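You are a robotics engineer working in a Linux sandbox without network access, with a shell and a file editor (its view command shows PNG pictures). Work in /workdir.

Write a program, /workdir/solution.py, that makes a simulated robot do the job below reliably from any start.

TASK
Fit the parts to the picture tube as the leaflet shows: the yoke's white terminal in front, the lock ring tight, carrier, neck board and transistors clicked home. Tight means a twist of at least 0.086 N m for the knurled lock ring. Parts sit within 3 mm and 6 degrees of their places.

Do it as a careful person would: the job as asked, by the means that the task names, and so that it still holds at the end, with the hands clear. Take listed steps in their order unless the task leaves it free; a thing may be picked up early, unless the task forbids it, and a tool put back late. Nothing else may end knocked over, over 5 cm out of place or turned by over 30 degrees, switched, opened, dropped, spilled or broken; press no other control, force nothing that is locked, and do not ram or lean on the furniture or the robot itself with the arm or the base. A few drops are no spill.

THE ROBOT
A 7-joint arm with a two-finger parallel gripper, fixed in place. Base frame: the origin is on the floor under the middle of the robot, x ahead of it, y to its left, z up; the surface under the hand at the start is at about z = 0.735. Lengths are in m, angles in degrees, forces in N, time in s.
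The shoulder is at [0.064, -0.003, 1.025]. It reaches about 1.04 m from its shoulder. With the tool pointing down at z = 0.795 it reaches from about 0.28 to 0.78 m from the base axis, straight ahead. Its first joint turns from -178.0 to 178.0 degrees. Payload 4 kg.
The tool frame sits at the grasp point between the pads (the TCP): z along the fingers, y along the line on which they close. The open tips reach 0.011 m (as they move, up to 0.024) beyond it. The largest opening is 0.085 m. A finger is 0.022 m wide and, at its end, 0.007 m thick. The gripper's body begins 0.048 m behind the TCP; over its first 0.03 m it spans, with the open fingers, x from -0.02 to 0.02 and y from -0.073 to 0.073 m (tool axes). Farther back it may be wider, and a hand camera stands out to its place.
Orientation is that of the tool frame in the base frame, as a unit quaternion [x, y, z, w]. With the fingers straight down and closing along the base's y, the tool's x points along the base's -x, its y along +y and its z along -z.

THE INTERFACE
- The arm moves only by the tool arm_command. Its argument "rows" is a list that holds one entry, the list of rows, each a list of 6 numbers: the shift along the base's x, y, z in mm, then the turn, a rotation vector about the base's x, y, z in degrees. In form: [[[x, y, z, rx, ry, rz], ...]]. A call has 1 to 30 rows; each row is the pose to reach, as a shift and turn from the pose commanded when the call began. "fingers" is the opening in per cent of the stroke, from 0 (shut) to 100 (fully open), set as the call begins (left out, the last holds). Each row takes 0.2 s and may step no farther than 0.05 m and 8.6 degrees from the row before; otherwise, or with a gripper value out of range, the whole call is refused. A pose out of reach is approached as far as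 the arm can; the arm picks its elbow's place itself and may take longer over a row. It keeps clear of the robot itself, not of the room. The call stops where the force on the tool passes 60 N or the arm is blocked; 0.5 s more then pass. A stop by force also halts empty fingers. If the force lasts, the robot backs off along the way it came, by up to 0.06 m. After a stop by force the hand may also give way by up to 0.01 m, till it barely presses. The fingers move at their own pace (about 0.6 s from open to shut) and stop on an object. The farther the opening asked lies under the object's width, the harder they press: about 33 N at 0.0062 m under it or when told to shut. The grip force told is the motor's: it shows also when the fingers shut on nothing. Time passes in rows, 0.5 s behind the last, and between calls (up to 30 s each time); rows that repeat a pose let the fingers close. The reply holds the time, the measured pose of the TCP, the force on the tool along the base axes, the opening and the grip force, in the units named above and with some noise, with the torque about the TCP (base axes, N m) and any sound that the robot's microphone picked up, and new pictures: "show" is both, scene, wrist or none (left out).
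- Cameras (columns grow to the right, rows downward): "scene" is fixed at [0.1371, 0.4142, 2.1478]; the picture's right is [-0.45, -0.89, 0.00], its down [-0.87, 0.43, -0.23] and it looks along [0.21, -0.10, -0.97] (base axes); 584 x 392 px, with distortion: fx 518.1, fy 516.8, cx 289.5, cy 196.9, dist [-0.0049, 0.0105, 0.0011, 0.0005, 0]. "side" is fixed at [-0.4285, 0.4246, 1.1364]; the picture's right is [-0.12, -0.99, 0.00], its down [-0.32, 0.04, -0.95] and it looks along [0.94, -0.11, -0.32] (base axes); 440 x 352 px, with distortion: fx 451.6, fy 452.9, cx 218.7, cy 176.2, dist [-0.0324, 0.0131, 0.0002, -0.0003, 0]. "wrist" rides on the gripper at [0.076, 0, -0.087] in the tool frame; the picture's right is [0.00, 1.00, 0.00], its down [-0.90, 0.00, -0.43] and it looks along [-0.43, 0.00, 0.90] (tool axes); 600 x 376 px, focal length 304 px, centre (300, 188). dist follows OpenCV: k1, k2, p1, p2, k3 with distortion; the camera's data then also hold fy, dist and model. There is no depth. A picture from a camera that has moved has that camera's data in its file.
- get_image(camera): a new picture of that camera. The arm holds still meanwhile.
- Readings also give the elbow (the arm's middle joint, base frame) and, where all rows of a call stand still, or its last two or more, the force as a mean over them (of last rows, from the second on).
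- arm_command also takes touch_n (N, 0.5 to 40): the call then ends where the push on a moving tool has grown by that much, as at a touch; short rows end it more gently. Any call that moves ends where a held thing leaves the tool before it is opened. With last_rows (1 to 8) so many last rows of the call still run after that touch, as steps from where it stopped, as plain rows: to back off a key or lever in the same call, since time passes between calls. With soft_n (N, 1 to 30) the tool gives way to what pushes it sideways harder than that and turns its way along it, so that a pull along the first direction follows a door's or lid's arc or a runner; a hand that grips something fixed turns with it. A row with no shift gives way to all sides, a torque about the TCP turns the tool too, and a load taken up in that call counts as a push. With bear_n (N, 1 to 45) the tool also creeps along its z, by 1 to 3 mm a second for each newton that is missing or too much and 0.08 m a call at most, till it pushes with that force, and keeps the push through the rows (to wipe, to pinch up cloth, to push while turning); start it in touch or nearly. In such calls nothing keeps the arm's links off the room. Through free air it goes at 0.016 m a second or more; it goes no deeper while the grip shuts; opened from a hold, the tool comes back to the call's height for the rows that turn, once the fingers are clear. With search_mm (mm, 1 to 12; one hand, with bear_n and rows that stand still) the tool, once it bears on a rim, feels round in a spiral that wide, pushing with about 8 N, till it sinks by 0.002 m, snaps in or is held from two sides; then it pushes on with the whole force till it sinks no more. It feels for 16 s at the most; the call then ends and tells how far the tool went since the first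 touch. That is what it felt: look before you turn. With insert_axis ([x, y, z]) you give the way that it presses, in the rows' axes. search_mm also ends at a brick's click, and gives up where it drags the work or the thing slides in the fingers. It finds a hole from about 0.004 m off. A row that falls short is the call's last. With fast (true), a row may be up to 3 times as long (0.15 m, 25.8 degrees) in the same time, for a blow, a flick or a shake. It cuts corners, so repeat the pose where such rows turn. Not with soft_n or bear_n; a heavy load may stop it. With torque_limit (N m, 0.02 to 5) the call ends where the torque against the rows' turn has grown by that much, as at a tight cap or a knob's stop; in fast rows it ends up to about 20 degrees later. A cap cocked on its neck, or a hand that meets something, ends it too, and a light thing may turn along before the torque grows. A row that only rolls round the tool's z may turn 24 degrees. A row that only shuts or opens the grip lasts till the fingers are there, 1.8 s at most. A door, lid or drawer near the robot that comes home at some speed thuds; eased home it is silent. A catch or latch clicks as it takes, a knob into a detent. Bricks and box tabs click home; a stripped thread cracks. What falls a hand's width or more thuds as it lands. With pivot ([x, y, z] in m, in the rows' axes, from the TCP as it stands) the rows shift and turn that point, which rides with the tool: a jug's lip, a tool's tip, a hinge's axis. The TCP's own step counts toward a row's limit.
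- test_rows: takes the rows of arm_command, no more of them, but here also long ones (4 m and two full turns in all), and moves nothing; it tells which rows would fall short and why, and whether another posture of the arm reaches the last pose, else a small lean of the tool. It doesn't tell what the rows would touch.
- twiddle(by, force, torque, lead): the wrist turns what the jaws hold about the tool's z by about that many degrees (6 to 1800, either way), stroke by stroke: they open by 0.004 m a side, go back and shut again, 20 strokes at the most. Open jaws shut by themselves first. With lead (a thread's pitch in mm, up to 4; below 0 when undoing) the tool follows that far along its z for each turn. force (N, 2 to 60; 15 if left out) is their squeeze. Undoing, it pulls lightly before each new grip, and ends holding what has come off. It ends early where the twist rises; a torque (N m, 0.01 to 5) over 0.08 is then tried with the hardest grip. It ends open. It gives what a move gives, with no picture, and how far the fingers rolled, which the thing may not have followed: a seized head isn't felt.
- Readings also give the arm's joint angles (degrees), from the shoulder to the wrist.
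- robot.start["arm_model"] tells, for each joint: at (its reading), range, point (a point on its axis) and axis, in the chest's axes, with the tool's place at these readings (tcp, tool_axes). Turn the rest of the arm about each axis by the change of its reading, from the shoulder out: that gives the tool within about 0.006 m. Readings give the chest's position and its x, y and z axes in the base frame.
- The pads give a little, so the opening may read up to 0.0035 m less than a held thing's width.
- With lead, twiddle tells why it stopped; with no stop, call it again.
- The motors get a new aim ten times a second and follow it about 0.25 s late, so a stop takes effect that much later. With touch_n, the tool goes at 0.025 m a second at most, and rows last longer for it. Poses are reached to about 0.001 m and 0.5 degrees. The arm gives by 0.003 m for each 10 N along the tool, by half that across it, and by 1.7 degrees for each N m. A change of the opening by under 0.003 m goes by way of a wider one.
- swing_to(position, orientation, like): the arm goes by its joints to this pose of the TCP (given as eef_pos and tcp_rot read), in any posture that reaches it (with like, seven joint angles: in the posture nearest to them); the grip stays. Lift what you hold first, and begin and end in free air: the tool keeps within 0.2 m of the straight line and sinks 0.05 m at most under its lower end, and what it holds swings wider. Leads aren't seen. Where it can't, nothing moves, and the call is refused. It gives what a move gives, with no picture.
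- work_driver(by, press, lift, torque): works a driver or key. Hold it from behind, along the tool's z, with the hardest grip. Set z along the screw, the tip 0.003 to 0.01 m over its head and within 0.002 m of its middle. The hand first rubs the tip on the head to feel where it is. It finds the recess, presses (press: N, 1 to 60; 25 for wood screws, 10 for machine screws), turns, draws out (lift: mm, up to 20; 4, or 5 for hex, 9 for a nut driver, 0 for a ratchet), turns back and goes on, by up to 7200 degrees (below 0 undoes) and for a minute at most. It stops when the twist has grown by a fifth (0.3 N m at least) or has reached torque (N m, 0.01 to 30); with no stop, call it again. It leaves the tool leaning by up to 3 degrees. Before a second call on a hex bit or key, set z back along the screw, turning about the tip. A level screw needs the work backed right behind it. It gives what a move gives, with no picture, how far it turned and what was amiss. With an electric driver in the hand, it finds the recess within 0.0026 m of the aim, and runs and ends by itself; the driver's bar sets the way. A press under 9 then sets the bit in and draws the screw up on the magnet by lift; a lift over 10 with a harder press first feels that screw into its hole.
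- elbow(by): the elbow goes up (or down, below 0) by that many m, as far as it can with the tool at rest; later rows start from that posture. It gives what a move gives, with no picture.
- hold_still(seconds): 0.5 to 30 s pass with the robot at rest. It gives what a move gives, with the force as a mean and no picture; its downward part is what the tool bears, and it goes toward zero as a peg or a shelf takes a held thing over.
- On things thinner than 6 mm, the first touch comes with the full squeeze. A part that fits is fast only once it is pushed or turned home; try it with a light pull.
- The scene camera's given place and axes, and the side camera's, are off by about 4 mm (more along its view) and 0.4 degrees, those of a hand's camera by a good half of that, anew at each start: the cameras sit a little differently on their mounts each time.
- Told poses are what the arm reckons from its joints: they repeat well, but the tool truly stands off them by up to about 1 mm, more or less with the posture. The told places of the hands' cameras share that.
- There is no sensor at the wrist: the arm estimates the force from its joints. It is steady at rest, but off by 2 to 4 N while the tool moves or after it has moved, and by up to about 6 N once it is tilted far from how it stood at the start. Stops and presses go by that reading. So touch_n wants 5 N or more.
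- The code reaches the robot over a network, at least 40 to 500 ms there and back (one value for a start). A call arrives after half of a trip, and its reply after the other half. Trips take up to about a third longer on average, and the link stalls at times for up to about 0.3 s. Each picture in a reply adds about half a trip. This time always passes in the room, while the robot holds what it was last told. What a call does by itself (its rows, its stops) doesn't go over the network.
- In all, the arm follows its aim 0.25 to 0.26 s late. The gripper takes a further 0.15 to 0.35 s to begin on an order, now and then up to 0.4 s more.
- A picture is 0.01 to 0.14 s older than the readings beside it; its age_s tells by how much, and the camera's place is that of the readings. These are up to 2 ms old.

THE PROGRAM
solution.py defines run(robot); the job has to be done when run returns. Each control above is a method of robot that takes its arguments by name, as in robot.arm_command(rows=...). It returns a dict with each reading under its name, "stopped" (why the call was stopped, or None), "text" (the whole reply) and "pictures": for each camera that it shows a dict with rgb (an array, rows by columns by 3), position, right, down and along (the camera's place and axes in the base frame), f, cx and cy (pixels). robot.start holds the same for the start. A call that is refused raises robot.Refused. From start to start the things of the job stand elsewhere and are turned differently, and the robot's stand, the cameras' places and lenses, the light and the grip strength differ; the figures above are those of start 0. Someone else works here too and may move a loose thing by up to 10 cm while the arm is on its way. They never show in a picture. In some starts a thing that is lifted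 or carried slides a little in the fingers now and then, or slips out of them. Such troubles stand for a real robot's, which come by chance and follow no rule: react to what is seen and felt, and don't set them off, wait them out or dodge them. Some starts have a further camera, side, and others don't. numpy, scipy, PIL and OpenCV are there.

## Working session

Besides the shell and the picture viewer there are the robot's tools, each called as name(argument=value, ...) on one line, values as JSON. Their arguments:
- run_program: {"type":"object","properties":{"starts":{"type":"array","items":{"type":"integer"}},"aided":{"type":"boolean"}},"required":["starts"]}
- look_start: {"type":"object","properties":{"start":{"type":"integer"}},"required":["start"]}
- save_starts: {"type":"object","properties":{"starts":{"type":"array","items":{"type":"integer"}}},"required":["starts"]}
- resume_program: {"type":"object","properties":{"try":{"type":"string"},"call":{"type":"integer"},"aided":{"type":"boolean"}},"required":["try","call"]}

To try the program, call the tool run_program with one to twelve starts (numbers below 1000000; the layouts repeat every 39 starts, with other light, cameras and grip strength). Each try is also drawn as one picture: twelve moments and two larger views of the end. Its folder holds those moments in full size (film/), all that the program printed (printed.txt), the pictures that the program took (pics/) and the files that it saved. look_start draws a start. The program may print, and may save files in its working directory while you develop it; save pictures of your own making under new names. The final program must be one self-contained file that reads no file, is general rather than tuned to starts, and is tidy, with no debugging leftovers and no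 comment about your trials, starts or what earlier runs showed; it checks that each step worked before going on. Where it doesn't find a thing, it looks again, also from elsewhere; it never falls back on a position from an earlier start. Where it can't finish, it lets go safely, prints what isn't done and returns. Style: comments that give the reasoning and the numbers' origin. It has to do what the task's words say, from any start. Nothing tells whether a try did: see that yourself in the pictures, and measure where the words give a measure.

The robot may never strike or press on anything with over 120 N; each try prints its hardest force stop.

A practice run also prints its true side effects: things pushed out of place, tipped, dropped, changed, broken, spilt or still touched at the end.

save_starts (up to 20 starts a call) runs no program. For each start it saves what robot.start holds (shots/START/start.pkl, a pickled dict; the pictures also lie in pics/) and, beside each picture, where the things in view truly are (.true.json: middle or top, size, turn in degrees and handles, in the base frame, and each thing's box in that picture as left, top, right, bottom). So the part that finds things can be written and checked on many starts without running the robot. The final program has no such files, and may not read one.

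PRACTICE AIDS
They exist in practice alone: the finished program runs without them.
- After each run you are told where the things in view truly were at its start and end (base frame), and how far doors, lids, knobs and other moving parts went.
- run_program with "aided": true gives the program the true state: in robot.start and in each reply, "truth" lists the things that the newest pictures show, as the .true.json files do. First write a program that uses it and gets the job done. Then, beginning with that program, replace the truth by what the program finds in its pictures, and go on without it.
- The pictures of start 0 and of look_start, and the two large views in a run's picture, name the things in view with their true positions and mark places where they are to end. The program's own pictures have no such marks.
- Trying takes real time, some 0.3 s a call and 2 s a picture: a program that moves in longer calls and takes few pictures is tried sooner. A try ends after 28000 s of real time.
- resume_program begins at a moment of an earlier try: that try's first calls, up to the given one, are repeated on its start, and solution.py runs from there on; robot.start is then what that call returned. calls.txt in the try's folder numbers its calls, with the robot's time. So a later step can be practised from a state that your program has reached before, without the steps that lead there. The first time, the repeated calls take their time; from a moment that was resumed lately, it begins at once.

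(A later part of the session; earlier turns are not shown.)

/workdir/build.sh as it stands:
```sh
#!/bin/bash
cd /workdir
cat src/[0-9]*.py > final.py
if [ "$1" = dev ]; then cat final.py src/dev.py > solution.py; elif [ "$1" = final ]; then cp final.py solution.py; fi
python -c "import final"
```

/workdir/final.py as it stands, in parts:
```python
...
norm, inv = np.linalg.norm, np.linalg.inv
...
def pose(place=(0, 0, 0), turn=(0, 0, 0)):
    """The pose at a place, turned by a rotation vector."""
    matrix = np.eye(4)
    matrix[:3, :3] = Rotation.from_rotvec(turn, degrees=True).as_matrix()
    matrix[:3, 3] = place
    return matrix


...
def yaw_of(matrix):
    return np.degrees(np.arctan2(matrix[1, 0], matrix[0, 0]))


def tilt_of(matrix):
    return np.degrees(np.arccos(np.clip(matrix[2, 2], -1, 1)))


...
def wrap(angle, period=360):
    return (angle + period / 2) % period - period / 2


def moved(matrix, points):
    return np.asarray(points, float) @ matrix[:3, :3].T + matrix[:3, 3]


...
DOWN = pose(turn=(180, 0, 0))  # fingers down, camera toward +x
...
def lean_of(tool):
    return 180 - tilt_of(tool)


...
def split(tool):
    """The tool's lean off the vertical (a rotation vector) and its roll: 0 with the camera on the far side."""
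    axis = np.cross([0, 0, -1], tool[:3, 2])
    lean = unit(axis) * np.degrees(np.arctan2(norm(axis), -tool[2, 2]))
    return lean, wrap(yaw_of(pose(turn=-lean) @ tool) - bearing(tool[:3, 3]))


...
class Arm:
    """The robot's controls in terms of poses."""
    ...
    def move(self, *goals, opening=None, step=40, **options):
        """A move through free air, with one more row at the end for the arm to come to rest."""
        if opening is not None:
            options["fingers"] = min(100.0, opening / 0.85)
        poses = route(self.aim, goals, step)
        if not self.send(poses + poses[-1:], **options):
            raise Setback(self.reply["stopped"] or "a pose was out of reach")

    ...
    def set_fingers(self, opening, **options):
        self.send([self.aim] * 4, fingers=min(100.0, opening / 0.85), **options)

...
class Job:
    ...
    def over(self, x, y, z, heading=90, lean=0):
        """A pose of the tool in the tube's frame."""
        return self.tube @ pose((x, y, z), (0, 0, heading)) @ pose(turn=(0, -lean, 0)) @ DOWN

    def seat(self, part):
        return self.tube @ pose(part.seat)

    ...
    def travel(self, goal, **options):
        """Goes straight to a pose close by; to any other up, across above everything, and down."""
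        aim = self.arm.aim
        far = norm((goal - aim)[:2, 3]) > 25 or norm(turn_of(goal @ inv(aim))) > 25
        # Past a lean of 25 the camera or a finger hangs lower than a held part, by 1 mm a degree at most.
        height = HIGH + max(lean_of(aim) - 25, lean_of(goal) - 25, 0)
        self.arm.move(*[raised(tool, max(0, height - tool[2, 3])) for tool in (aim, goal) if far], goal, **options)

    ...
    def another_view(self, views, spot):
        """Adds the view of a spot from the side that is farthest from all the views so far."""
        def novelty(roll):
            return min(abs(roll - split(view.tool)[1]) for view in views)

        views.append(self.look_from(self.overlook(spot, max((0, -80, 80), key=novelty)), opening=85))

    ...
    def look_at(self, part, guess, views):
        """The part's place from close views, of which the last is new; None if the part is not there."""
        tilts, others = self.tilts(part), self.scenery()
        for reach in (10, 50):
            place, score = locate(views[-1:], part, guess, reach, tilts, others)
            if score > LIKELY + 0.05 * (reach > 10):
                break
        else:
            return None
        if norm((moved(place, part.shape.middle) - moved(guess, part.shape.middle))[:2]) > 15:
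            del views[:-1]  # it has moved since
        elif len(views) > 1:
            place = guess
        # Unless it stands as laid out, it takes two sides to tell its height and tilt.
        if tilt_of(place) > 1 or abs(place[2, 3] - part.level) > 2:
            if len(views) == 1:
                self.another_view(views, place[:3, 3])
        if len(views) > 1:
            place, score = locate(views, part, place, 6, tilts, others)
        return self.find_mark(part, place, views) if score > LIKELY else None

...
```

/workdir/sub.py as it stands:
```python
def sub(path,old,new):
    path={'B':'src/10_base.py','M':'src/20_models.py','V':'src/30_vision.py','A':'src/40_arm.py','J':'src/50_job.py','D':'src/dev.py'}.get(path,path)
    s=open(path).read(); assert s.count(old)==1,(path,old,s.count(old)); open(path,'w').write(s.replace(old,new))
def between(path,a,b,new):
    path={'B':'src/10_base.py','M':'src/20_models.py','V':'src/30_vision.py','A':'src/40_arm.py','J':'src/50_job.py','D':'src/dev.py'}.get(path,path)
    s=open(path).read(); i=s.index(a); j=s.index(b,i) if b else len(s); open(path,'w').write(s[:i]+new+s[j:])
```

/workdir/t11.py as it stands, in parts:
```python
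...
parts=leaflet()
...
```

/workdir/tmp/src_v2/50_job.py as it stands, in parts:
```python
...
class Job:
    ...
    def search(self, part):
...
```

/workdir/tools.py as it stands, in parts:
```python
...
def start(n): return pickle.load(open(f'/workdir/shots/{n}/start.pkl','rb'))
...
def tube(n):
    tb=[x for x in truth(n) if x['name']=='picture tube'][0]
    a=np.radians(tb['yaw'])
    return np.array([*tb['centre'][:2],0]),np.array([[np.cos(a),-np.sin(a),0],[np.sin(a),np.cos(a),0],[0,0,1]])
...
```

```bash
cd /workdir; cat src/30_vision.py
```

```text
# ------------------------------------------------------------------------------------------ vision

LIKELY = 0.22  # the least merit taken for a part; one in plain view gets 0.5 to 0.85, a blurred one less
FAINT = 4.0  # the slope, in levels a pixel, at which an edge stands out from the grain of a picture

# Hue as log(red / green) and log(blue / green) with grey at 0, then the range of log brightness.  All are
# taken relative to the mat in the same camera, which cancels the light's and the camera's cast.
COLOURS = {"mat": (-0.14, 0.15, -1.2, 0.3), "cradle": (-0.25, -0.15, -1.8, -0.2), "glass": (0, 0, -1.6, 0),
           "black": (0.04, -0.02, -3, -0.7), "white": (0, 0, -0.9, 1), "cream": (0.02, -0.07, -1.4, 1),
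           "metal": (0.04, -0.04, -1.5, 1), "copper": (0.43, -0.33, -2, -0.6), "board": (0.3, -0.47, -1.6, 0),
           "orange": (0.45, -0.6, -1.8, 0.1), "red": (0.92, -0.07, -2.2, 0), "green": (-0.5, -0.5, -2.4, -0.2),
           "blue": (-0.28, 0.62, -2.2, 0)}


def fingertip(opening):
    """How far the fingertips reach beyond the TCP; the linkage draws them back as it opens."""
    return np.interp(opening, [0, 12, 28, 42, 52, 66, 85], [24.1, 24.3, 23.9, 22.6, 20.6, 17.7, 11.3])


def lookup(image, pixels):
    """The image's values at any array of pixels, interpolated; 0 outside."""
    flat = np.asarray(pixels, np.float32).reshape(-1, 2)
    padded = np.resize(flat, (len(flat) // 512 + 1, 512, 2))
    values = cv2.remap(image, padded, None, cv2.INTER_LINEAR).reshape(-1, *image.shape[2:])
    return values[:len(flat)].reshape(*np.shape(pixels)[:-1], *image.shape[2:])


class Lens:
    """What is learnt about the wrist camera: how it sits off its told place, and its colour cast."""

    def __init__(self):
        self.offset = np.eye(4)
        self.mat_colour = np.array([105.0, 120, 135])


class View:
    """One picture of the wrist camera."""

    def __init__(self, picture, tool, opening, lens):
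        self.rgb, self.focal = picture["rgb"], picture["f"]
        self.centre = np.array([picture["cx"], picture["cy"]]) - 0.5  # pixel middles lie at half numbers
        axes = np.stack([picture["right"], picture["down"], picture["along"]], 1)
        self.told = pose(np.array(picture["position"]) * 1000, Rotation.from_matrix(axes).as_rotvec(degrees=True))
        self.tool, self.opening, self.lens = tool, opening, lens
        self.maps = {}

    @property
    def camera(self):
        return self.told @ self.lens.offset

    def pixels(self, points):
        camera = self.camera
        local = (points - camera[:3, 3]) @ camera[:3, :3]
        return local[..., :2] / np.maximum(local[..., 2:], 1) * self.focal + self.centre

    def on_level(self, pixels, height):
        """Where the rays through these pixels meet a level plane."""
        camera = self.camera
        rays = np.insert((pixels - self.centre) / self.focal, 2, 1, axis=-1) @ camera[:3, :3].T
        return camera[:3, 3] + rays * (height - camera[2, 3]) / np.minimum(rays[..., 2:], -1e-3)

    def eye(self, place):
        return moved(inv(place), self.camera[:3, 3])

    @cached_property
    def smooth(self):
        # The root evens out the contrast of edges in light and in shade.
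        return cv2.GaussianBlur(16 * np.sqrt(self.rgb.astype(np.float32) + 4), (0, 0), 0.7)

    @cached_property
    def tones(self):
        """Each pixel's hue and brightness, in the measure of COLOURS."""
        logs = np.log((cv2.GaussianBlur(self.rgb, (0, 0), 0.7) + 10.0) / (self.lens.mat_colour + 10))
        return np.dstack([logs[..., ::2] - logs[..., 1:2] + COLOURS["mat"][:2], logs.mean(2)])

    @cached_property
    def fingers(self):
        """A mask of the fingers, their links and the picture's margin."""
        mask = np.ones(self.rgb.shape[:2], np.uint8)
        mask[3:-3, 3:-3] = 0
        half, tip = self.opening / 2, fingertip(self.opening)
        for side in (1, -1):
            pad = grid([-11.5, 11.5], [half - 1, half + 8], [tip + 1, tip - 38])
            links = np.concatenate([grid([-14, 14], [half - 1, half + 20], [tip - 36]), grid([-20, 20], [8, 73], [-48])])
            back = grid([-11.5, 11.5], [half + 8, half + 15], [tip - 22, tip - 38])
            for corners in (np.concatenate([pad, back]), links):
                pixels = self.pixels(moved(self.tool, corners * [1, side, 1]))
                cv2.fillConvexPoly(mask, cv2.convexHull(np.round(pixels).astype(np.int32)), 1)
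        return 1 - mask.astype(np.float32)

    @cached_property
    def slopes(self):
        """At each pixel the cosine and sine of twice the slope's direction, faded where there is no clear edge."""
        dx, dy = (cv2.Sobel(self.smooth, -1, *order) / 8 for order in ((1, 0), (0, 1)))
        xx, yy, xy = (cv2.GaussianBlur((a * b).sum(2), (0, 0), 0.6) for a, b in ((dx, dx), (dy, dy), (dx, dy)))
        return np.dstack([xx - yy, 2 * xy]) / (xx + yy + FAINT ** 2)[..., None]

    def grain(self, pixels, normals, blur):
        """From 1 where a clear edge runs across the normal to -1 where one runs along it."""
        if blur not in self.maps:
            self.maps[blur] = cv2.GaussianBlur(self.slopes, (0, 0), blur + 0.01)
        x, y = normals.T
        return (lookup(self.maps[blur], pixels) * np.stack([x * x - y * y, 2 * x * y], 1)).sum(-1)

    def likeness(self, colour):
        """A map of how well each pixel suits a colour (0 to 1); shade and gloss change its strength, not its hue."""
        if colour not in self.maps:
            *hue, darkest, brightest = COLOURS[colour]
            hue, chroma, light = np.array(hue), self.tones[..., :2], self.tones[..., 2]
            strength = np.clip(chroma @ hue / (hue @ hue + 1e-6), 0.6, 1.5)
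            off = norm(chroma - strength[..., None] * hue, axis=2) / (0.1 + 0.1 * norm(hue))
            beyond = np.maximum(np.maximum(darkest - light, light - brightest), 0) / 0.2
            suits = np.exp(-(off ** 2 + beyond ** 2) / 2).astype(np.float32)
            if colour != "mat":  # the mat is half way to blue and to grey: what suits it better counts less
                suits *= np.minimum(suits / (self.likeness("mat") + 1e-3), 1) ** 2
            self.maps[colour] = suits
        return self.maps[colour]

    def shows(self, points, others=()):
        """Which points are in the picture and hidden neither by the hand nor by other (shape, place) pairs."""
        pixels = self.pixels(points)
        inside = ((pixels > 3) & (pixels < np.array(self.rgb.shape[1::-1]) - 4)).all(-1)
        local = moved(inv(self.tool), points)
        # The camera looks in between the pads, so they never hide what lies between them.
        between = (np.abs(local[:, 1]) < self.opening / 2 + 0.5) & (local[:, 2] > -15) & (local[:, 0] > -35)
        seen = inside & (between | (lookup(self.fingers, pixels) > 0.5))
        for shape, place in others:
            eye = self.eye(place)
            rays = moved(inv(place), points) - eye
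            seen &= shape.cast(eye, unit(rays))[0] > norm(rays, axis=1) - 0.3
        return seen

    def outline(self, shape, place, others=()):
        """The shape's visible edge points (in its own frame), their weights and the edges' normals in the picture."""
        points, directions, weights = shape.outline(self.eye(place))
        seen = self.shows(moved(place, points), others)
        points, directions = points[seen], directions[seen]
        run = self.pixels(moved(place, points + directions)) - self.pixels(moved(place, points - directions))
        # Points crowd where an edge is seen end-on or several line up.  So each is weighed by the length that it
        # stands for, and a patch of the picture as wide as their spacing holds a weight of 1.5 at most.
        scale = self.focal / norm(self.eye(place) - shape.middle)
        weights = weights[seen] * np.minimum(norm(run, axis=1) / (2 * scale), 1)
        patch = np.unique(np.round(self.pixels(moved(place, points)) / (scale * shape.spacing)) @ [1, 1e4], return_inverse=True)[1]
        return points, weights / np.maximum(np.bincount(patch, weights)[patch] / 1.5, 1), unit(run)[:, ::-1] * [1, -1]

    def nearest_edges(self, pixels, normals, reach):
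        """How far along each normal the nearest clear edge lies, and how clear it is (0 to 1)."""
        offsets = steps(reach + 1, 0.5)
        line = pixels[:, None] + offsets[:, None] * normals[:, None]
        along = normals[:, None, ::-1] * [1, -1]
        profile = sum(lookup(self.smooth, line + k * along) for k in (-1, 0, 1)) / 3
        slope, offsets = norm(profile[:, 2:] - profile[:, :-2], axis=2), offsets[2:-2]
        before, here, after = slope[:, :-2], slope[:, 1:-1], slope[:, 2:]
        clear = here ** 2 / (here ** 2 + FAINT ** 2) * ((here >= before) & (here > after))
        best = np.arange(len(pixels)), (clear * here ** 0.25 * np.exp(-(offsets / reach) ** 2)).argmax(1)
        top = 0.25 * (before - after)[best] / np.minimum((before - 2 * here + after)[best], -1e-6)
        return offsets[best[1]] + np.clip(top, -0.25, 0.25), clear[best]


def solve(misses, spread, start):
    """Robust least squares: misses(x) gives (pixel misses, weights, scale); x is drawn to 0 within its spread."""
    x = start.copy()
    nudges = np.eye(len(x)) * 0.01
    for _ in range(3):
        miss, weight, scale = misses(x)
        slopes = np.stack([(misses(x + nudge)[0] - miss) / 0.01 for nudge in nudges], 1)
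        # Neighbouring edge points err together, so each counts as if it were good to about 1 px.
        weighted = slopes.T * (weight / (1 + (miss / scale) ** 2) ** 2)
        x -= np.linalg.solve(weighted @ slopes + np.diag(spread ** -2.0), weighted @ miss + x / spread ** 2)
    return x


def fit(views, shape, start, spread, others=(), reaches=(3, 2, 1.5, 1.5), calibrate=False):
    """The place near start at which the shape's edges fall on the views' edges.

    spread tells how far it may shift (x, y, z) and turn (x, y, z) in its own frame.  With calibrate the
    camera's offset is fitted too, within 4 mm and 0.5 degrees: twice what its told place is off by.
    """
    lens, first = views[0].lens, views[0].lens.offset
    spread = np.array([*spread, *([4, 4, 4, 0.5, 0.5, 0.5] if calibrate else [])], float)
    pivot, x = pose(shape.middle), np.zeros(len(spread))

    def place_at(x):
        if calibrate:
            lens.offset = first @ pose(x[6:9], x[9:])
        return start @ pivot @ pose(x[:3], x[3:6]) @ inv(pivot)

    for reach in reaches:
        place, matches, weights = place_at(x), [], []
        for view in views:
            points, weight, normals = view.outline(shape, place, others)
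            pixels = view.pixels(moved(place, points))
            off, clear = view.nearest_edges(pixels, normals, reach)
            matches.append((view, points, pixels + off[:, None] * normals, normals))
            weights.append(weight * clear)

        def misses(x):
            place = place_at(x)
            miss = [((view.pixels(moved(place, points)) - target) * normals).sum(1)
                    for view, points, target, normals in matches]
            return np.concatenate(miss), np.concatenate(weights), 0.6 * reach

        x = solve(misses, spread, x)
    return place_at(x)


def support(views, shape, place, others=()):
    """The weight of the shape's edge points that meet an edge in the views, and the weight of all that show."""
    met = shown = 0
    for view in views:
        points, weights, normals = view.outline(shape, place, others)
        pixels = view.pixels(moved(place, points))
        off, clear = view.nearest_edges(pixels, normals, 1.5)
        met += weights @ (np.exp(-(off / 0.9) ** 2) * np.sqrt(clear * np.maximum(view.grain(pixels, normals, 0), 0)))
        shown += weights.sum()
    return met, shown


def tint(view, shape, place, shifts, others=()):
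    """How well the picture's colours suit the shape (0 to 1), for each shift of its place."""
    points, colours = shape.patches(view.eye(place))
    points = moved(place, points)
    seen = view.shows(points, others)
    shares = [lookup(view.likeness(colour), view.pixels(points[seen & (colours == colour)][:40] + shifts[:, None])).mean(1)
              for colour in sorted(set(colours[seen]))]
    return np.mean(shares, 0) if shares else np.zeros(len(shifts))


def merit(views, shape, place, others=()):
    """How sure it is (0 to 1) that the shape is at this place: it needs both its edges and its colours."""
    met, shown = support(views, shape, place, others)
    colour = np.mean([tint(view, shape, place, np.zeros((1, 3)), others)[0] for view in views])
    # The 10 keeps a sliver that shows beside a finger from passing for the whole part.
    return met / (shown + 10) * min(0.1 + 1.5 * colour, 1)


def scan(view, shape, seeds, shifts, step, others=()):
    """Tries every seed pose at every shift (a grid with this step); gives each seed's best place, best first."""
    found = []
    for seed in seeds:
        points, weights, normals = view.outline(shape, seed, others)
        if len(points) < 12:
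            continue
        some = slice(None, None, len(points) // 200 + 1)
        blur = round(0.4 * step * view.focal / norm(view.eye(seed) - shape.middle))
        edges = view.grain(view.pixels(moved(seed, points[some]) + shifts[:, None]), normals[some], blur)
        score = edges @ weights[some] / (weights[some].sum() + 10) + 0.3 * tint(view, shape, seed, shifts, others)
        found.append((score.max(), pose(shifts[score.argmax()]) @ seed))
    return [place for _, place in sorted(found, key=lambda entry: -entry[0])]


def best_fit(views, shape, starts, spread, others=()):
    """Fits from each start; gives the best place and its merit."""
    places = [fit(views, shape, start, spread, others) for start in starts]
    return max(((place, merit(views, shape, place, others)) for place in places),
               key=lambda entry: entry[1], default=(None, 0))


def mark_of(view, shape, place, others):
    """The outline of what stands out from the shape's round body."""
    outline = view.outline(shape, place, others)
    return [values[shape.body.gap(outline[0]) > 0.3] for values in outline]


def best_turn(views, part, place, half, others):
    """Turns a marked part about its axis, by half at most, to where the views best bear out its mark.

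    Gives that place, and its lead over any clearly different turn (a mark in plain view leads by 4 or more).
    """
    shape, sectors, fine = part.shape, steps(half, 12), np.arange(-6, 6)
    angles, evidence = sectors[:, None] + fine, np.zeros((len(sectors), len(fine)))
    turns = np.array([spin(angle)[:3, :3].T for angle in fine])
    for view, (k, sector) in product(views, enumerate(sectors)):
        turned = place @ spin(sector)
        points, weights, normals = mark_of(view, shape, turned, others)
        faces = shape.patches(view.eye(turned))[0]
        faces = faces[(shape.body.gap(faces) > 0.3) & view.shows(moved(turned, faces), others)]
        if len(points):
            pixels = view.pixels(moved(turned, points @ turns))
            # An edge that a turn only slides along itself could as well be a rim of something else.
            telling = 0.3 + np.abs((unit(pixels[-1] - pixels[0]) * normals).sum(1))
            colour = lookup(view.likeness(shape.solids[-1].colour), view.pixels(moved(turned, faces @ turns))).mean(1) \
                if len(faces) else 1
            evidence[k] += view.grain(pixels, normals, 0.7) @ (weights * telling) * np.minimum(0.2 + 1.3 * colour, 1)
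    evidence -= np.minimum(np.abs(angles) / 6, 2)  # where little shows, the turn that was expected wins
    best = angles.flat[evidence.argmax()]
    return place @ spin(best), evidence.max() - evidence[np.abs(wrap(angles - best, part.period)) > 12].max()


def sightings(view, part, possible):
    """The possible spots where edges in all of the part's colours come thickest, best first."""
    shape, (rows, columns) = part.shape, view.fingers.shape
    spots = view.on_level(grid(range(rows), range(columns))[:, ::-1], part.level + shape.middle[2]).reshape(rows, columns, 3)
    edges = norm(view.slopes, axis=2) * view.fingers * possible(spots)
    size = 0.3 * shape.size * view.focal / (view.camera[2, 3] - part.level)
    shares = [cv2.GaussianBlur(view.likeness(colour) * edges, (0, 0), size) for colour in {s.colour for s in shape.solids}]
    density = np.prod(shares, 0) ** (1 / len(shares))
    peaks = (density == cv2.dilate(density, np.ones((int(4 * size),) * 2))) & (density > 0.005)
    return spots[peaks][np.argsort(-density[peaks])]


def attitudes(part, tilt):
    """The ways that the part can lie at this tilt, near enough to each other for a fit to take over."""
    if not tilt:
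        return [spin(yaw) for yaw in (range(0, part.period, 15) if part.angular else [0])]
    sides = range(0, part.period, 90) if part.angular else [0]
    return [spin(way) @ pose(turn=(tilt, 0, 0)) @ spin(side) for side in sides
            for way in range(0, 360, 15 if part.angular or tilt > 45 else 30)]


def locate(views, part, guess, reach, tilts, others):
    """Looks for a loose part within reach of a guess at its place; gives its place and the merit of that.

    The last view is searched and all are fitted.  One view leaves height and tilt unsure, so a place other
    than upright on the part's own level has to earn its keep: its merit is docked.
    """
    view, shape, step = views[-1], part.shape, max(1.5, reach / 10)
    shifts, pixel = grid(steps(reach, step), steps(reach, step), [0]), view.pixels(moved(guess, shape.middle))

    def starts(tilt):
        seeds = []
        for attitude in (spin(yaw_of(guess)) @ way for way in attitudes(part, tilt)):
            middle = moved(attitude, shape.middle)
            height = MAT + middle[2] - shape.foot(attitude) if tilt > 45 else part.level + shape.middle[2] * (not tilt)
            seeds.append(pose(view.on_level(pixel, height) - middle) @ attitude)
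        return scan(view, shape, seeds, shifts, step, others)[:4 if tilt else 2]

    def consider(places, spread, docked):
        place, score = best_fit(views, shape, places, spread, others)
        if score > LIKELY and part.marked:
            turned, _ = best_turn(views, part, place, part.period / 2, others)
            place, score = best_fit(views, shape, [turned], spread, others)
        return place, score - docked

    upright, loose = part.spread(3, 0.3, 0.01, 5), part.spread(4, 5, 8, 8)
    options = [consider(starts(0), upright, 0)]
    place, score = options[0]
    if score > 0.6 or not tilts:
        return place, score
    if score > LIKELY / 2:
        for level in {BENCH, MAT, PEG_BOARD if part.holder else MAT} - {part.level}:
            middle = view.on_level(view.pixels(moved(place, shape.middle)), level + shape.middle[2])
            options.append(consider([pose(middle - moved(place, shape.middle)) @ place], upright, 0.04))
    for places in [[guess] + [place] * (place is not None), *map(starts, tilts)]:
        options.append(consider(places, loose, 0.1 / len(views)))
    return max(options, key=lambda option: option[1])


def census(views, parts, tilts, others, possible):
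    """Gives a place for each part found in the views; tilts(part) and possible(spots) tell where to look."""
    leads, finds = [], []
    for part, view in product({part.shape: part for part in parts}.values(), views):
        leads += [(rank, part, view, spot) for rank, spot in enumerate(sightings(view, part, possible)[:7])]

    def share_out(least):
        """Each part takes the best find of its shape that no better find has claimed the spot of."""
        places, spots = {}, []
        for score, shape, place in sorted(finds, key=lambda find: -find[0]):
            spot = moved(place, shape.middle)
            takers = [part for part in parts if part.shape is shape and part not in places]
            if takers and score > least and all(norm((spot - other)[:2]) > 22 for other in spots):
                places[takers[0]] = place
                spots.append(spot)
        return places, spots

    # One ring-shaped part can pass for another up to a merit of 0.65, and more easily if it may be tilted.
    # So all that stand upright claim their spots first, and only the rest is looked for at a tilt.
    for tilted, enough in ((False, 0.7), (True, 0.42)):
        for _, part, view, spot in sorted(leads, key=lambda lead: lead[0]):
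            places, spots = share_out(enough)
            if all(norm((spot - other)[:2]) > 25 for other in spots) \
                    and any(twin.shape is part.shape and twin not in places for twin in parts):
                place, score = locate([view], part, pose(spot - part.shape.middle), 30, tilts(part) if tilted else [], others)
                if score > LIKELY and possible(moved(place, part.shape.middle)):
                    finds.append((score, part.shape, place))
    return share_out(LIKELY)[0]


def find_mat(picture):
    """The mat's rough place from the overhead camera, and how clearly it stands out.

    The mat is the one large oblong that is bluer than the wood round it.
    """
    cell = 5
    span = steps(1000, cell)
    axes = np.stack([picture["right"], picture["down"], picture["along"]])
    local = (grid(span + 400, span, [MAT]) - np.array(picture["position"]) * 1000) @ axes.T
    matrix = np.array([[picture["f"], 0, picture["cx"]], [0, picture.get("fy", picture["f"]), picture["cy"]], [0, 0, 1]])
    pixels = cv2.projectPoints(local, np.zeros(3), np.zeros(3), matrix, np.array(picture.get("dist", [0] * 5), float))[0]
    rgb = lookup(picture["rgb"].astype(np.float32), pixels.reshape(len(span), len(span), 2)) + 20
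    blue = np.clip(np.log(rgb[..., 2] / rgb[..., 0]), -0.25, 0.25)
    sizes = [np.round(2 * MAT_SHAPE.high[1::-1] / cell).astype(int) + 12 * k for k in (-1, 0, 1)]
    best = (-np.inf,)
    for yaw in range(-90, 90, 2):
        level = cv2.warpAffine(blue, cv2.getRotationMatrix2D((len(span) // 2,) * 2, -yaw, 1), blue.shape)
        sums = np.diff([cv2.boxFilter(level, -1, tuple(size), normalize=False) for size in sizes], axis=0)
        inside, outside = sums / np.diff(np.prod(sizes, 1))[:, None, None]  # two bands along the mat's edge
        i, j = np.unravel_index((inside - outside).argmax(), blue.shape)
        best = max(best, (inside[i, j] - outside[i, j], yaw, span[i], span[j]))
    contrast, yaw, x, y = best
    place = pose((400, 0, 0), (0, 0, yaw)) @ pose((x, y, 0))
    return place @ spin(180 * (place[:2, 3] @ place[:2, 1] < 0)), contrast


def find_leaflet(views, mat):
    """The middle of the leaflet's foot: the line behind the mat, 420 long, at which bare bench turns to white paper."""
    def contrast(foot, half):
        spots = moved(foot, grid(steps(half, 10), [-4, 4], [0]))
        white = np.max([lookup(view.likeness("white"), view.pixels(spots)) for view in views], 0)
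        return white[1::2].sum() - white[::2].sum()

    lines = (mat @ pose((0, across, BENCH), (0, 0, yaw)) for across, yaw in product(range(210, 300, 2), steps(12, 1)))
    line = max(lines, key=lambda foot: contrast(foot, 400))
    return max((line @ pose((along, 0, 0)) for along in steps(250, 10)), key=lambda foot: contrast(foot, 210))
```

```bash
cd /workdir; cat > src/dev.py <<'EOF'


# ===== development only =====
import pickle, sys, time, builtins, traceback
np.set_printoptions(suppress=True,precision=1,linewidth=200)
REC=[]; LOG=open('log.txt','w'); J=[None]; T0=time.time()
DROP={}   # DROPS
class Abort(Exception): pass
def log(*a): print(f"{J[0].arm.reply['t']:6.1f}",*a,file=LOG,flush=True)
def _tpose(t):
    P=pose((*np.array(t['centre'][:2])*1000,t['foot_top_z'][0]*1000),(0,0,t['yaw']))
    if 'clamp' in t['name']: P=P@pose((-3.6,0,0))
    if 'tube' in t['name']: P[2,3]=0
    return P
def _err(part,place):
    job=J[0]; T=[t for t in job.arm.reply.get('truth') or [] if all(w in t['name'] for w in part.name.split()) and (part.name!='yoke' or 'clamp' not in t['name'])]
    if not T or place is None or 'fix' not in SC: return ''
    t=min(T,key=lambda t:norm((_tpose(t)-place)[:3,3])); d=SC['fix']@_tpose(t)
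    return f"ERR{(place-d)[:3,3]@job.tube[:3,:3]} y{wrap(yaw_of(inv(d)@place),part.period or 1):.1f} truetilt {t['tilt']}"
def _rel(place,to=None):
    if place is None: return None
    d=inv(J[0].tube if to is None else to)@place
    return f"{d[:3,3]} y{yaw_of(d):.1f} t{tilt_of(d):.1f}"
_view=Arm.view
def view(self):
    v=_view(self); job=J[0]; f=sys._getframe(1)
    if f.f_code.co_name=='look_from': f=f.f_back
    if f.f_code.co_name=='<listcomp>': f=f.f_back
    REC.append((f.f_code.co_name,self.reply['pictures']['wrist'],self.tool,self.opening,self.reply.get('truth'),self.lens.offset.copy(),self.lens.mat_colour.copy(),
      dict(n=len(job.fitted),tube=job.tube,held=job.held,width=job.width,place=job.places.get(job.parts[min(15,len(job.fitted))]),gripped=job.gripped)))
    return v
Arm.view=view
_note=Arm.note
def note(self,reply,adrift):
    _note(self,reply,adrift)
    if J[0]:
        for l in reply['text'].split('\n'):
            if l.startswith(('heard','fingers rolled')) or 'out of reach' in l or 'first touch' in l: log('     >',l[:200])
        if reply['stopped']: log('     > STOP',reply['stopped'][:70].replace('stopped in ',''),'w',round(self.opening,1),'F',reply['ft_force'],'at',moved(inv(J[0].tube),self.tool[:3,3]))
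        if reply['t']>2200 or time.time()-T0>1500: raise Abort('time')
Arm.note=note
def wrapm(cls,name,after):
    f=getattr(cls,name)
    def g(self,*a,**k):
        t=time.process_time(); r=f(self,*a,**k); SC['dt']=time.process_time()-t; after(self,r,*a,**k); return r
    setattr(cls,name,g)
SC={}
_bf=best_fit
def best_fit(views,shape,starts,spread,others=()):
    r=_bf(views,shape,starts,spread,others); SC.setdefault('s',[]).append(round(float(r[1]),2)); return r
def scores():
    return SC.pop('s',[])[-6:]
_loc=locate
def locate(views,part,guess,reach,*a):
    r=_loc(views,part,guess,reach,*a)
    if reach!=30: log(f'  locate#{len(REC)-1}',len(views),reach,_rel(r[0]),round(r[1],2),scores(),_err(part,r[0]))
    else: scores()
    return r
def _fix(s,r):
    if s.robot.start.get('truth'): SC['fix']=s.tube@inv(_tpose(s.robot.start['truth'][0]))
    log('begun: mat',_rel(s.mat),'leaflet',_rel(s.leaflet,s.mat))
wrapm(Job,'begin',_fix)
_bt=best_turn
def best_turn(views,part,place,half,others):
    r=_bt(views,part,place,half,others)
    if sys._getframe(1).f_code.co_name!='consider': log('    turn',len(views),round(yaw_of(inv(place)@r[0])),'lead',round(r[1],1))
    return r
wrapm(Job,'take_stock',lambda s,r,*a:log('stock: missing',[p.name for p in s.parts[len(s.fitted):] if p not in s.places],f"{SC['dt']:.0f}s"))
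wrapm(Job,'plan',lambda s,r,p,place:log('  plan',r and (f"c{r.cost:.0f} w{r.width} lean {lean_of(r.tool):.0f} roll {split(r.tool)[1]:.0f} inpart {_rel(r.tool@DOWN,place)}"),f"{SC['dt']:.1f}s"))
def _fetched(s,r,p):
    log('  fetched w',round(s.arm.opening,1),'J',np.round(s.arm.reply['joint angles']).astype(int))
    if p.name in DROP and DROP[p.name]:
        where,tilt=DROP[p.name].pop(0)
        s.travel(s.over(*where[:2],1030)); s.arm.move(s.over(*where,90,tilt)); s.arm.set_fingers(s.width+15); log('  DROPPED'); s.arm.set_fingers(0)
wrapm(Job,'fetch',_fetched)
wrapm(Job,'set_down',lambda s,r,p:log('  set down',_rel(s.places.get(p))))
wrapm(Arm,'swing',lambda s,r,p:log('  swing J',np.round(s.reply['joint angles']).astype(int)))
_ih=Job.in_hand
def in_hand(s,view,p):
    old=s.held; r=_ih(s,view,p); d=inv(old)@s.held
    log(f'  in_hand#{len(REC)-1}',r,'change',(s.held-old)[:3,3],f'y{yaw_of(d):.1f} t{tilt_of(d):.1f}',scores(),_err(p,view.tool@s.held)); return r
Job.in_hand=in_hand
_tr=Job.track
def track(s,view,others=()):
    old=s.tube; scores(); _tr(s,view,others)
    sc=scores()
    if s.tube is not old or sc[-1]<0.5: log('    track',_rel(s.tube,old),sc)
Job.track=track
wrapm(Job,'inspect',lambda s,r,p,g:log(f'  inspect#{len(REC)-1}',r,_rel(s.places[p],s.seat(p)) if p in s.places else None,scores(),_err(p,s.places.get(p))))
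_rl=Job.release
def release(s,p):
    log('  release at',s.held is not None and _rel(s.arm.tool@s.held,s.seat(p)) or '-','F',s.arm.reply['ft_force']); _rl(s,p)
Job.release=release
_in=Job.install
def install(s,p):
    log('==',p.name); SC['bad']=0; _in(s,p)
Job.install=install
_init=Job.__init__
def init(s,robot):
    _init(s,robot); J[0]=s
Job.__init__=init
_print=print
def print(*a,**k):
    _print(*a,**k)
    if 'file' not in k and J[0]:
        log('!!!!',*a); SC['bad']=SC.get('bad',0)+1
        if SC['bad']>4: raise Abort('setbacks')
_run=run
def run(robot):
    try: _run(robot)
    except Abort as e: _print('ABORT',e)
    finally:
        log('end; real',round(time.time()-T0))
        pickle.dump((robot.start.get('truth'),J[0].mat,J[0].tube,REC),open('rec.pkl','wb'))
EOF
./build.sh dev; cat lg.sh; cat dv.py; cat t23.py; cat t8.py; ls runs
```

```text
#!/bin/bash
# condensed log: only what is unusual
for d in "$@"; do echo "### $d"; python - $d <<'P'
import sys,re
L=open(f'/workdir/runs/{sys.argv[1]}/log.txt').read().split('\n'); cur=''
for l in L:
    l=re.sub(r'\s+',' ',l).replace('truetilt','T').replace('[ ','[').replace('stopped in row','row').replace('the force on the tool changed by as much as was ask','touch').strip()
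    if '==' in l: cur=l; continue
    odd='!!!!' in l or 'False' in l or 'STOP' in l and 'twist' not in l or 'thud' in l or 'out of reach' in l or 'survey' in l and '[]' not in l or 'first touch' in l or 'None' in l
    m=re.search(r'ERR\[([^\]]*)\] y(\S+)',l)
    if m:
        e=[abs(float(x)) for x in m[1].split()]
        odd|=max(e[:2])>2.1 or e[2]>1.7 or abs(float(m[2]))>2.6
    m=re.search(r'change \[([^\]]*)\] y(\S+) t(\S+)',l)
    if m: odd|=max(abs(float(x)) for x in m[1].split())>2.4 or abs(float(m[2]))>4 or float(m[3])>4
    m=re.search(r'lean (\d+)',l)
    if m: odd|=int(m[1])>14
    if odd:
        if cur: print(cur); cur=''
        print('  ',l[:150])
print('  end',L[-2][:30])
P
done
from final import *
import tools, json, glob, pickle, time
from tools import sheet, loadpic
np.set_printoptions(suppress=True,precision=2,linewidth=200)
def mount(n):
    s=tools.start(n); T=np.eye(4); T[:3,:3]=Rotation.from_quat(s['tcp_rot']).as_matrix(); T[:3,3]=np.array(s['eef_pos'])*1000
    return inv(T)@View(s['pictures']['wrist'],T,85,Lens()).told
def tubepose(n):
    o,R=tools.tube(n); return pose(o*1000,(0,0,np.degrees(np.arctan2(R[1,0],R[0,0]))))
def load(path,n,lens,opening=85):
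    p=loadpic(path); v=View(p,None,opening,lens); v.tool=v.told@inv(mount(n)); return v
def overlay(v,shape,place,half=None,size=400,others=(),draw=True):
    c=v.pixels(moved(place,shape.middle))
    if half is None: half=np.abs(v.pixels(moved(place,shape.edges[0]))-c).max()*1.2+3
    k=size/2/half
    M=np.array([[k,0,size/2-k*c[0]],[0,k,size/2-k*c[1]]])
    im=cv2.warpAffine(v.rgb,M,(size,size),flags=cv2.INTER_CUBIC)
    im=(255*(im/255.)**0.75).astype(np.uint8)
    if draw:
        P,W,N=v.outline(shape,place,others)
        for p,w in zip(v.pixels(moved(place,P))*k+M[:,2],W):
            cv2.circle(im,(int(p[0]*8),int(p[1]*8)),9,(0,255,0) if w>0.52 else (0,255,255),-1,cv2.LINE_AA,3)
    return im
def evid(views,shape,place):
    s=0;n=0
    for v in views:
        P,W,N=v.outline(shape,place)
        off,cl=v.nearest_edges(v.pixels(moved(place,P)),N,2.5)
        s+=(W*cl*(np.exp(-(off/0.6)**2)+0.5*np.exp(-(off/1.6)**2))).sum(); n+=W.sum()
    return s/n
def tune(make,prm,views,place,spread=[3,3,.01,.01,.01,2],rounds=(2.0,1.0,0.5)):
    prm=dict(prm)
    for r in rounds:
        for k in prm:
            c=prm[k]+np.linspace(-r,r,11)
            e=[evid(views,make(**{**prm,k:x}),place) for x in c]
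            prm[k]=round(float(c[np.argmax(e)]),2)
        place=fit(views,make(**prm),place,spread)
    print(prm,round(max(e),3)); return make(**prm),place
def rec(run):
    truth,mat,tube,R=pickle.load(open(f'runs/{run}/rec.pkl','rb')); L=Lens()
    return truth,mat,tube,[View(r[1],r[2],r[3],L) for r in R],L
def tpose(t):
    P=pose((*np.array(t['centre'][:2])*1000,t['foot_top_z'][0]*1000),(0,0,t['yaw']))
    if 'clamp' in t['name']: P=P@pose((-3.6,0,0))
    if 'tube' in t['name']: P[2,3]=0
    return P
SH={'picture tube':TUBE,'deflection yoke':YOKE,'yoke clamp':CLAMP,'ring carrier':CARRIER,'white spacer ring':SPACER,'knurled lock ring':LOCK_RING,'neck board':BOARD}
for c in ('red','black','blue'): SH[c+' magnet ring']=magnet_ring(c)
for c in ('red','green','blue'): SH[c+' gun transistor']=transistor(c)
def rec2(run):
    truth,mat,tube,R=pickle.load(open(f'runs/{run}/rec.pkl','rb'))[:4]; V=[]
    for r in R:
        L=Lens(); L.offset,L.mat_colour=r[5],r[6]; v=View(r[1],r[2],r[3],L); v.tag=r[0]; v.truth=r[4]; V.append(v)
    return truth,mat,tube,V
PARTS=leaflet()
def rec3(run):
    truth,mat,tube,R=pickle.load(open(f'runs/{run}/rec.pkl','rb'))[:4]; V=[]
    for r in R:
        L=Lens(); L.offset,L.mat_colour=r[5],r[6]; v=View(r[1],r[2],r[3],L); v.tag=r[0]; v.truth=r[4]; v.__dict__.update(r[7]); V.append(v)
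        v.part=PARTS[min(v.n,15)]
        v.scenery=[(TUBE,v.tube)]+[(p.shape,v.tube@pose(p.seat if p.shape is not LOCK_RING else (0,0,922))) for p in PARTS[:v.n]]
    if truth:
        fix=V[5].tube@inv(tpose(truth[0]))
        for v in V: v.fix=fix
    return V
def true_place(v,part=None,near=None):
    part=part or v.part
    T=[t for t in v.truth or [] if all(w in t['name'] for w in part.name.split()) and (part.name!='yoke' or 'clamp' not in t['name'])]
    if not T: return None,None
    near=v.tool if near is None else near
    t=min(T,key=lambda t:norm((tpose(t)-near)[:3,3])); return v.fix@tpose(t),t
# in-hand evaluation on recorded views
from dv import *
import final, sys, types
def job_for(v):
    j=Job.__new__(Job); j.parts=PARTS; j.fitted=PARTS[:v.n]; j.tube=v.tube; j.held=v.held; j.gripped=v.held; j.width=v.width; return j
if __name__=='__main__':
  lo,hi=map(int,sys.argv[1:3])
  for run in ['018_start%d'%n for n in (43,55,69,72,73,75,77)]+['017_start%d'%n for n in (0,10,25,27)]:
    try: V=rec3(run)
    except Exception as e: print(run,e); continue
    out=[]; first={}
    for k,v in enumerate(V[:76]):
        if v.tag in('line_up',) and lo<=v.n<=hi and v.held is not None and v.n not in first:
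            first[v.n]=1
            j=job_for(v); S=[]
            bf=best_fit
            def spy(*a): r=bf(*a); S.append(round(float(r[1]),2)); return r
            final.best_fit=spy
            ok=j.in_hand(v,v.part); final.best_fit=bf
            P,t=true_place(v); e=''
            if P is not None: e=(inv(v.tool)@P)[:3,3]; e=f"err{(j.held[:3,3]-e).round(1)}"
            d=inv(v.held)@j.held
            print(run[-2:],k,v.part.name[:12],S,'chg',(j.held-v.held)[:3,3].round(1),f'y{yaw_of(d):.0f} t{tilt_of(d):.0f}',e)
from t11 import *
def run_set(run,idx,tilts):
    truth,mat,tube,views,fix=load_set(run,idx); out=[]; t0=time.time(); S={}
    def possible(part,s):
        x,y,_=np.abs(moved(inv(tube),s)).T; a,c,_=moved(inv(mat),s).T; return ((abs(a)<540)&(-200<c)&(c<208)&((x>108)|(y>90))).T
    def loc(*a):
        r=locate(*a); S[id(r[0])]=r; return r
    final.locate=loc
    found=census(views,parts,lambda p:tilts,[(TUBE,tube)],possible)
    for p in parts:
        if p not in found: out.append('MISSING '+p.name); continue
        P=found[p]; m=S[id(P)][1]
        c=[t for t in truth if same(t,p)]
        if not c: out.append(f'{m:.2f}@{moved(inv(tube),P[:3,3]).round()}t{tilt_of(P):.0f}'); continue
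        t=min(c,key=lambda t:norm((fix@tpose(t)-P)[:2,3])); d=inv(fix@tpose(t))@P
        y=wrap(yaw_of(d),p.period or 1)
        if norm(d[:3,3])>3 or abs(y)>9 or tilt_of(d)>1: out.append(f"[{p.name} {m:.2f} {d[:3,3].round()} y{y:.0f} t{tilt_of(d):.0f}/{t['tilt']}]")
        else: out.append(f'{m:.2f}'[1:])
    print(run,f'{time.time()-t0:.0f}s',len(S),*out,flush=True)
for a in surveys()[int(sys.argv[1])::2]: run_set(*a,[30])
003_start5
004_start5
005_start5
006_start5
007_start5
008_start5
009_start5
010_start0
010_start1
010_start11
010_start12
010_start2
010_start20
010_start3
010_start8
011_start15
011_start28
011_start29
011_start6
012_start12
013_start10
013_start11
013_start13
013_start19
013_start23
013_start27
013_start29
013_start32
013_start36
013_start4
014_start5
015_start5
016_start10
016_start15
016_start27
016_start32
017_start0
017_start10
017_start25
017_start27
018_start43
018_start45
018_start55
018_start58
018_start62
018_start67
018_start69
018_start72
018_start73
018_start74
018_start75
018_start77
```

```bash
cd /workdir; cat > tmp/e.py <<'EOF'
from sub import *
sub('J','''        if tilt_of(place) > 1 or abs(place[2, 3] - part.level) > 2:
            if len(views) == 1:
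                self.another_view(views, place[:3, 3])
''','''        if len(views) == 1 and (tilt_of(place) > 1 or abs(place[2, 3] - part.level) > 2):
            self.another_view(views, place[:3, 3])
''')
EOF
PYTHONPATH=. python tmp/e.py; ./build.sh dev; cat t11.py | head -40; (time python t23.py 0 12) 2>&1 | awk '{print}' > tmp/t23.out; tail -4 tmp/t23.out; python - <<'EOF'
import re
for l in open('/workdir/tmp/t23.out'):
    m=re.search(r'err\[([^\]]*)\]',l); c=re.search(r'chg \[([^\]]*)\] y(\S+) t(\S+)',l)
    if not c: continue
    odd=max(abs(float(x)) for x in c[1].split())>1.6 or abs(float(c[2]))>3 or float(c[3])>2
    if m: odd|=max(abs(float(x)) for x in m[1].split())>1.3
    s=eval(re.search(r'\[[^\]]*\]',l)[0])
    odd|=max(s)<0.4
    if odd: print(l.strip())
EOF
```

```text
from dv import *
import sys, multiprocessing as mp
import final
parts=leaflet()
def same(t,p): return t['name'] in SH and SH[t['name']].solids[0].colour==p.shape.solids[0].colour and np.allclose(SH[t['name']].high,p.shape.high)
def surveys():
    out=[]
    for n in (4,10,19,23,27,29,32,36,11,13): out.append((f'013_start{n}',(5,7,8)))
    for n in (10,15,27,32): out.append((f'016_start{n}',(5,6,7)))
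    return out
def load_set(run,idx):
    truth,mat,tube,V=rec2(run)
    if run>'014': tube=rec3(run)[5].tube
    views=[V[k] for k in idx]
    mat=fit(views,MAT_SHAPE,tube@pose((0,-55,0)),[20,20,.01,.01,.01,2],[(TUBE,tube)],(20,12,6,3,2))
    fix=tube@inv(tpose(truth[0]))
    return truth,mat,tube,views,fix
def work(a):
    run,idx=a; truth,mat,tube,views,fix=load_set(run,idx); R=[]
    others=[(TUBE,tube)]
    for p in {p.shape:p for p in parts}.values():
        T=[fix@tpose(t) for t in truth if same(t,p)]
        if p.name=='blue transistor':
            g=[fix@tpose(t) for t in truth if 'transistor' in t['name']]
            if len(g)==2:
                ys=[moved(inv(tube),x[:3,3]) for x in g]; y=[y for y in (-32,-71,-110) if all(abs(y-q[1])>10 for q in ys)][0]
                T=[tube@pose((ys[0][0],y,752))]
        for vi,v in enumerate(views):
            sp=[s for s in sightings(v,p) if abs(moved(inv(mat),s)[0])<540 and -200<moved(inv(mat),s)[1]<225][:7]
            for rank,s in enumerate(sp):
                place,score=locate(v,p,pose(s-p.shape.middle),30,[25,90],others)
                if place is None: continue
                met,shown=support([v],p.shape,place,others); col=tint(v,p.shape,place,np.zeros((1,3)),others)[0]
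                d=min([norm((moved(place,p.shape.middle)-moved(t,p.shape.middle))[:2]) for t in T],default=999)
                ds=min([norm((s-moved(t,p.shape.middle))[:2]) for t in T],default=999)
                R.append(dict(run=run,part=p.name,view=vi,rank=rank,score=score,met=met,shown=shown,col=col,d=d,ds=ds,tilt=tilt_of(place),place=place,at=moved(inv(tube),place[:3,3])))
    return R
if __name__=="__main__":
    k=int(sys.argv[1])
    for a in surveys()[k::2]:

real	1m25.631s
user	1m0.079s
sys	0m1.964s
43 13 clamp [0.29, 0.41] chg [-0.4  0.1  2.9] y-0 t4 err[ 1.5  0.8 -1.1]
43 55 blue magnet  [0.37, 0.39] chg [-0.2 -0.1  0. ] y0 t1 err[ 0.1 -0.9  0.4]
43 63 neck board [0.55, 0.56] chg [-1.   1.3 -0.2] y-0 t2 err[-2.3  0.7 -1.5]
55 9 yoke [0.35, 0.64] chg [ 2.3 -1.   5.6] y-0 t1 err[ 0.6  0.1 -1.6]
55 15 clamp [0.37, 0.38] chg [-0.8 -1.4 -0. ] y0 t1 err[-0.9  0.5 -0.9]
55 20 carrier [0.53, 0.53] chg [ 2.2 -1.   0.1] y-0 t0 err[ 0.4 -0.  -0.3]
55 39 white spacer [0.58, 0.58] chg [ 2.2 -1.1 -0.1] y0 t0 err[-0.5  0.  -0.2]
55 54 blue magnet  [0.48, 0.48] chg [-0.4 -0.9 -0.3] y6 t1 err[-1.3 -0.3  0.9]
55 67 neck board [0.67, 0.68] chg [ 0.2 -1.9 -0. ] y0 t2 err[-0.7 -1.  -1.7]
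69 27 black magnet [0.5, 0.51] chg [-0.5 -0.8  0. ] y-0 t1 err[-1.5 -0.1  0.6]
69 58 neck board [0.72, 0.73] chg [ 0.3  1.5 -0.6] y-0 t2 err[-0.2  0.4 -1.4]
72 31 white spacer [0.62, 0.63] chg [ 1.8 -0.9 -0. ] y-0 t0 err[ 0.9 -0.2  0.1]
73 43 red magnet r [0.52, 0.58] chg [-1.5 -0.6 -0.5] y-9 t2 err[-1.2  0.1  0.7]
73 63 neck board [0.63, 0.65] chg [-0.3  1.1 -0.4] y-0 t2 err[-1.2  0.8 -1.6]
75 14 clamp [0.51, 0.52] chg [3.4 1.5 0.2] y12 t0 err[-0.1  0.5 -1.9]
75 43 red magnet r [0.43, 0.42] chg [-0.  -0.5 -0.1] y-8 t1 err[-1.  -0.8  1.3]
75 65 neck board [0.69, 0.7] chg [ 0.3  2.4 -0.1] y-0 t4 err[ 0.1  0.8 -2.2]
77 13 clamp [0.61, 0.64] chg [-0.5  1.2 -0.6] y0 t3 err[-0.9 -0.3  0.2]
77 18 carrier [0.53, 0.53] chg [-1.8  0.4 -0.1] y-0 t1 err[-0.4  0.7 -0.6]
77 37 red magnet r [0.47, 0.53] chg [-0.3 -0.1 -2.4] y-8 t1 err[ 0.2  0.3 -0.1]
10 9 yoke [0.33, 0.64] chg [ 1.4 -0.3  5.2] y7 t1 err[ 0.3  0.4 -0.8]
10 15 clamp [0.51, 0.54] chg [-0.5  1.1 -0. ] y-12 t2 err[-0.3  0.3 -1.4]
10 33 white spacer [0.55, 0.64] chg [-0.5 -0.5 -2. ] y-0 t1 err[-0.6 -0.4  0.6]
10 37 red magnet r [0.49, 0.51] chg [-1.7 -0.3 -0.3] y-10 t2 err[-1.3  0.3  0.8]
10 49 blue magnet  [0.51, 0.53] chg [-1.  -0.3 -0.4] y-8 t2 err[-1.5 -0.4  1.9]
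25 34 red magnet r [0.37, 0.41] chg [-2.   1.1 -0.5] y-8 t3 err[-1.7 -0.3  2.9]
25 43 white spacer [0.44, 0.56] chg [ 0.2  1.1 -3.5] y0 t0 err[-0.  -0.  -0.8]
27 17 yoke [0.64, 0.66] chg [ 1.6 -0.9  0.6] y-3 t0 err[ 0.5  0.1 -1.4]
27 22 clamp [0.53, 0.54] chg [ 1.9 -0.4 -0. ] y1 t2 err[ 0.   0.4 -1.4]
27 58 blue magnet  [0.29, 0.41] chg [-2.8 -0.7 -2.8] y27 t2 err[-0.3 -0.6 -0.1]
```

```bash
cd /workdir; python - <<'EOF'
s=open('t23.py').read()
s=s.replace('''e=f"err{(j.held[:3,3]-e).round(1)}"''','''e=f"err{(j.held[:3,3]-e).round(1)} yerr {wrap(yaw_of(inv(P)@v.tool@j.held),v.part.period or 1):.1f} was {wrap(yaw_of(inv(P)@v.tool@v.held),v.part.period or 1):.1f}"''')
open('t23.py','w').write(s)
EOF
python t23.py 0 12 > tmp/t23.out 2>&1; python - <<'EOF'
import re
n=0
for l in open('/workdir/tmp/t23.out'):
    m=re.search(r'yerr (\S+) was (\S+)',l)
    if m:
        n+=1
        if abs(float(m[1]))>2.5 or abs(float(m[2]))>4: print(l.strip())
print(n)
EOF
```

```text
55 9 yoke [0.35, 0.64] chg [ 2.3 -1.   5.6] y-0 t1 err[ 0.6  0.1 -1.6] yerr -6.3 was -6.3
55 54 blue magnet  [0.48, 0.48] chg [-0.4 -0.9 -0.3] y6 t1 err[-1.3 -0.3  0.9] yerr -0.2 was -6.2
73 43 red magnet r [0.52, 0.58] chg [-1.5 -0.6 -0.5] y-9 t2 err[-1.2  0.1  0.7] yerr -0.8 was 8.2
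75 14 clamp [0.51, 0.52] chg [3.4 1.5 0.2] y12 t0 err[-0.1  0.5 -1.9] yerr -1.8 was -13.8
75 43 red magnet r [0.43, 0.42] chg [-0.  -0.5 -0.1] y-8 t1 err[-1.  -0.8  1.3] yerr -0.8 was 7.2
77 37 red magnet r [0.47, 0.53] chg [-0.3 -0.1 -2.4] y-8 t1 err[ 0.2  0.3 -0.1] yerr 0.0 was 8.0
10 9 yoke [0.33, 0.64] chg [ 1.4 -0.3  5.2] y7 t1 err[ 0.3  0.4 -0.8] yerr -0.2 was -7.2
10 15 clamp [0.51, 0.54] chg [-0.5  1.1 -0. ] y-12 t2 err[-0.3  0.3 -1.4] yerr -0.2 was 11.8
10 37 red magnet r [0.49, 0.51] chg [-1.7 -0.3 -0.3] y-10 t2 err[-1.3  0.3  0.8] yerr 0.3 was 10.3
10 49 blue magnet  [0.51, 0.53] chg [-1.  -0.3 -0.4] y-8 t2 err[-1.5 -0.4  1.9] yerr -0.1 was 7.9
25 34 red magnet r [0.37, 0.41] chg [-2.   1.1 -0.5] y-8 t3 err[-1.7 -0.3  2.9] yerr -0.0 was 8.0
27 58 blue magnet  [0.29, 0.41] chg [-2.8 -0.7 -2.8] y27 t2 err[-0.3 -0.6 -0.1] yerr 1.0 was -26.0
128
```

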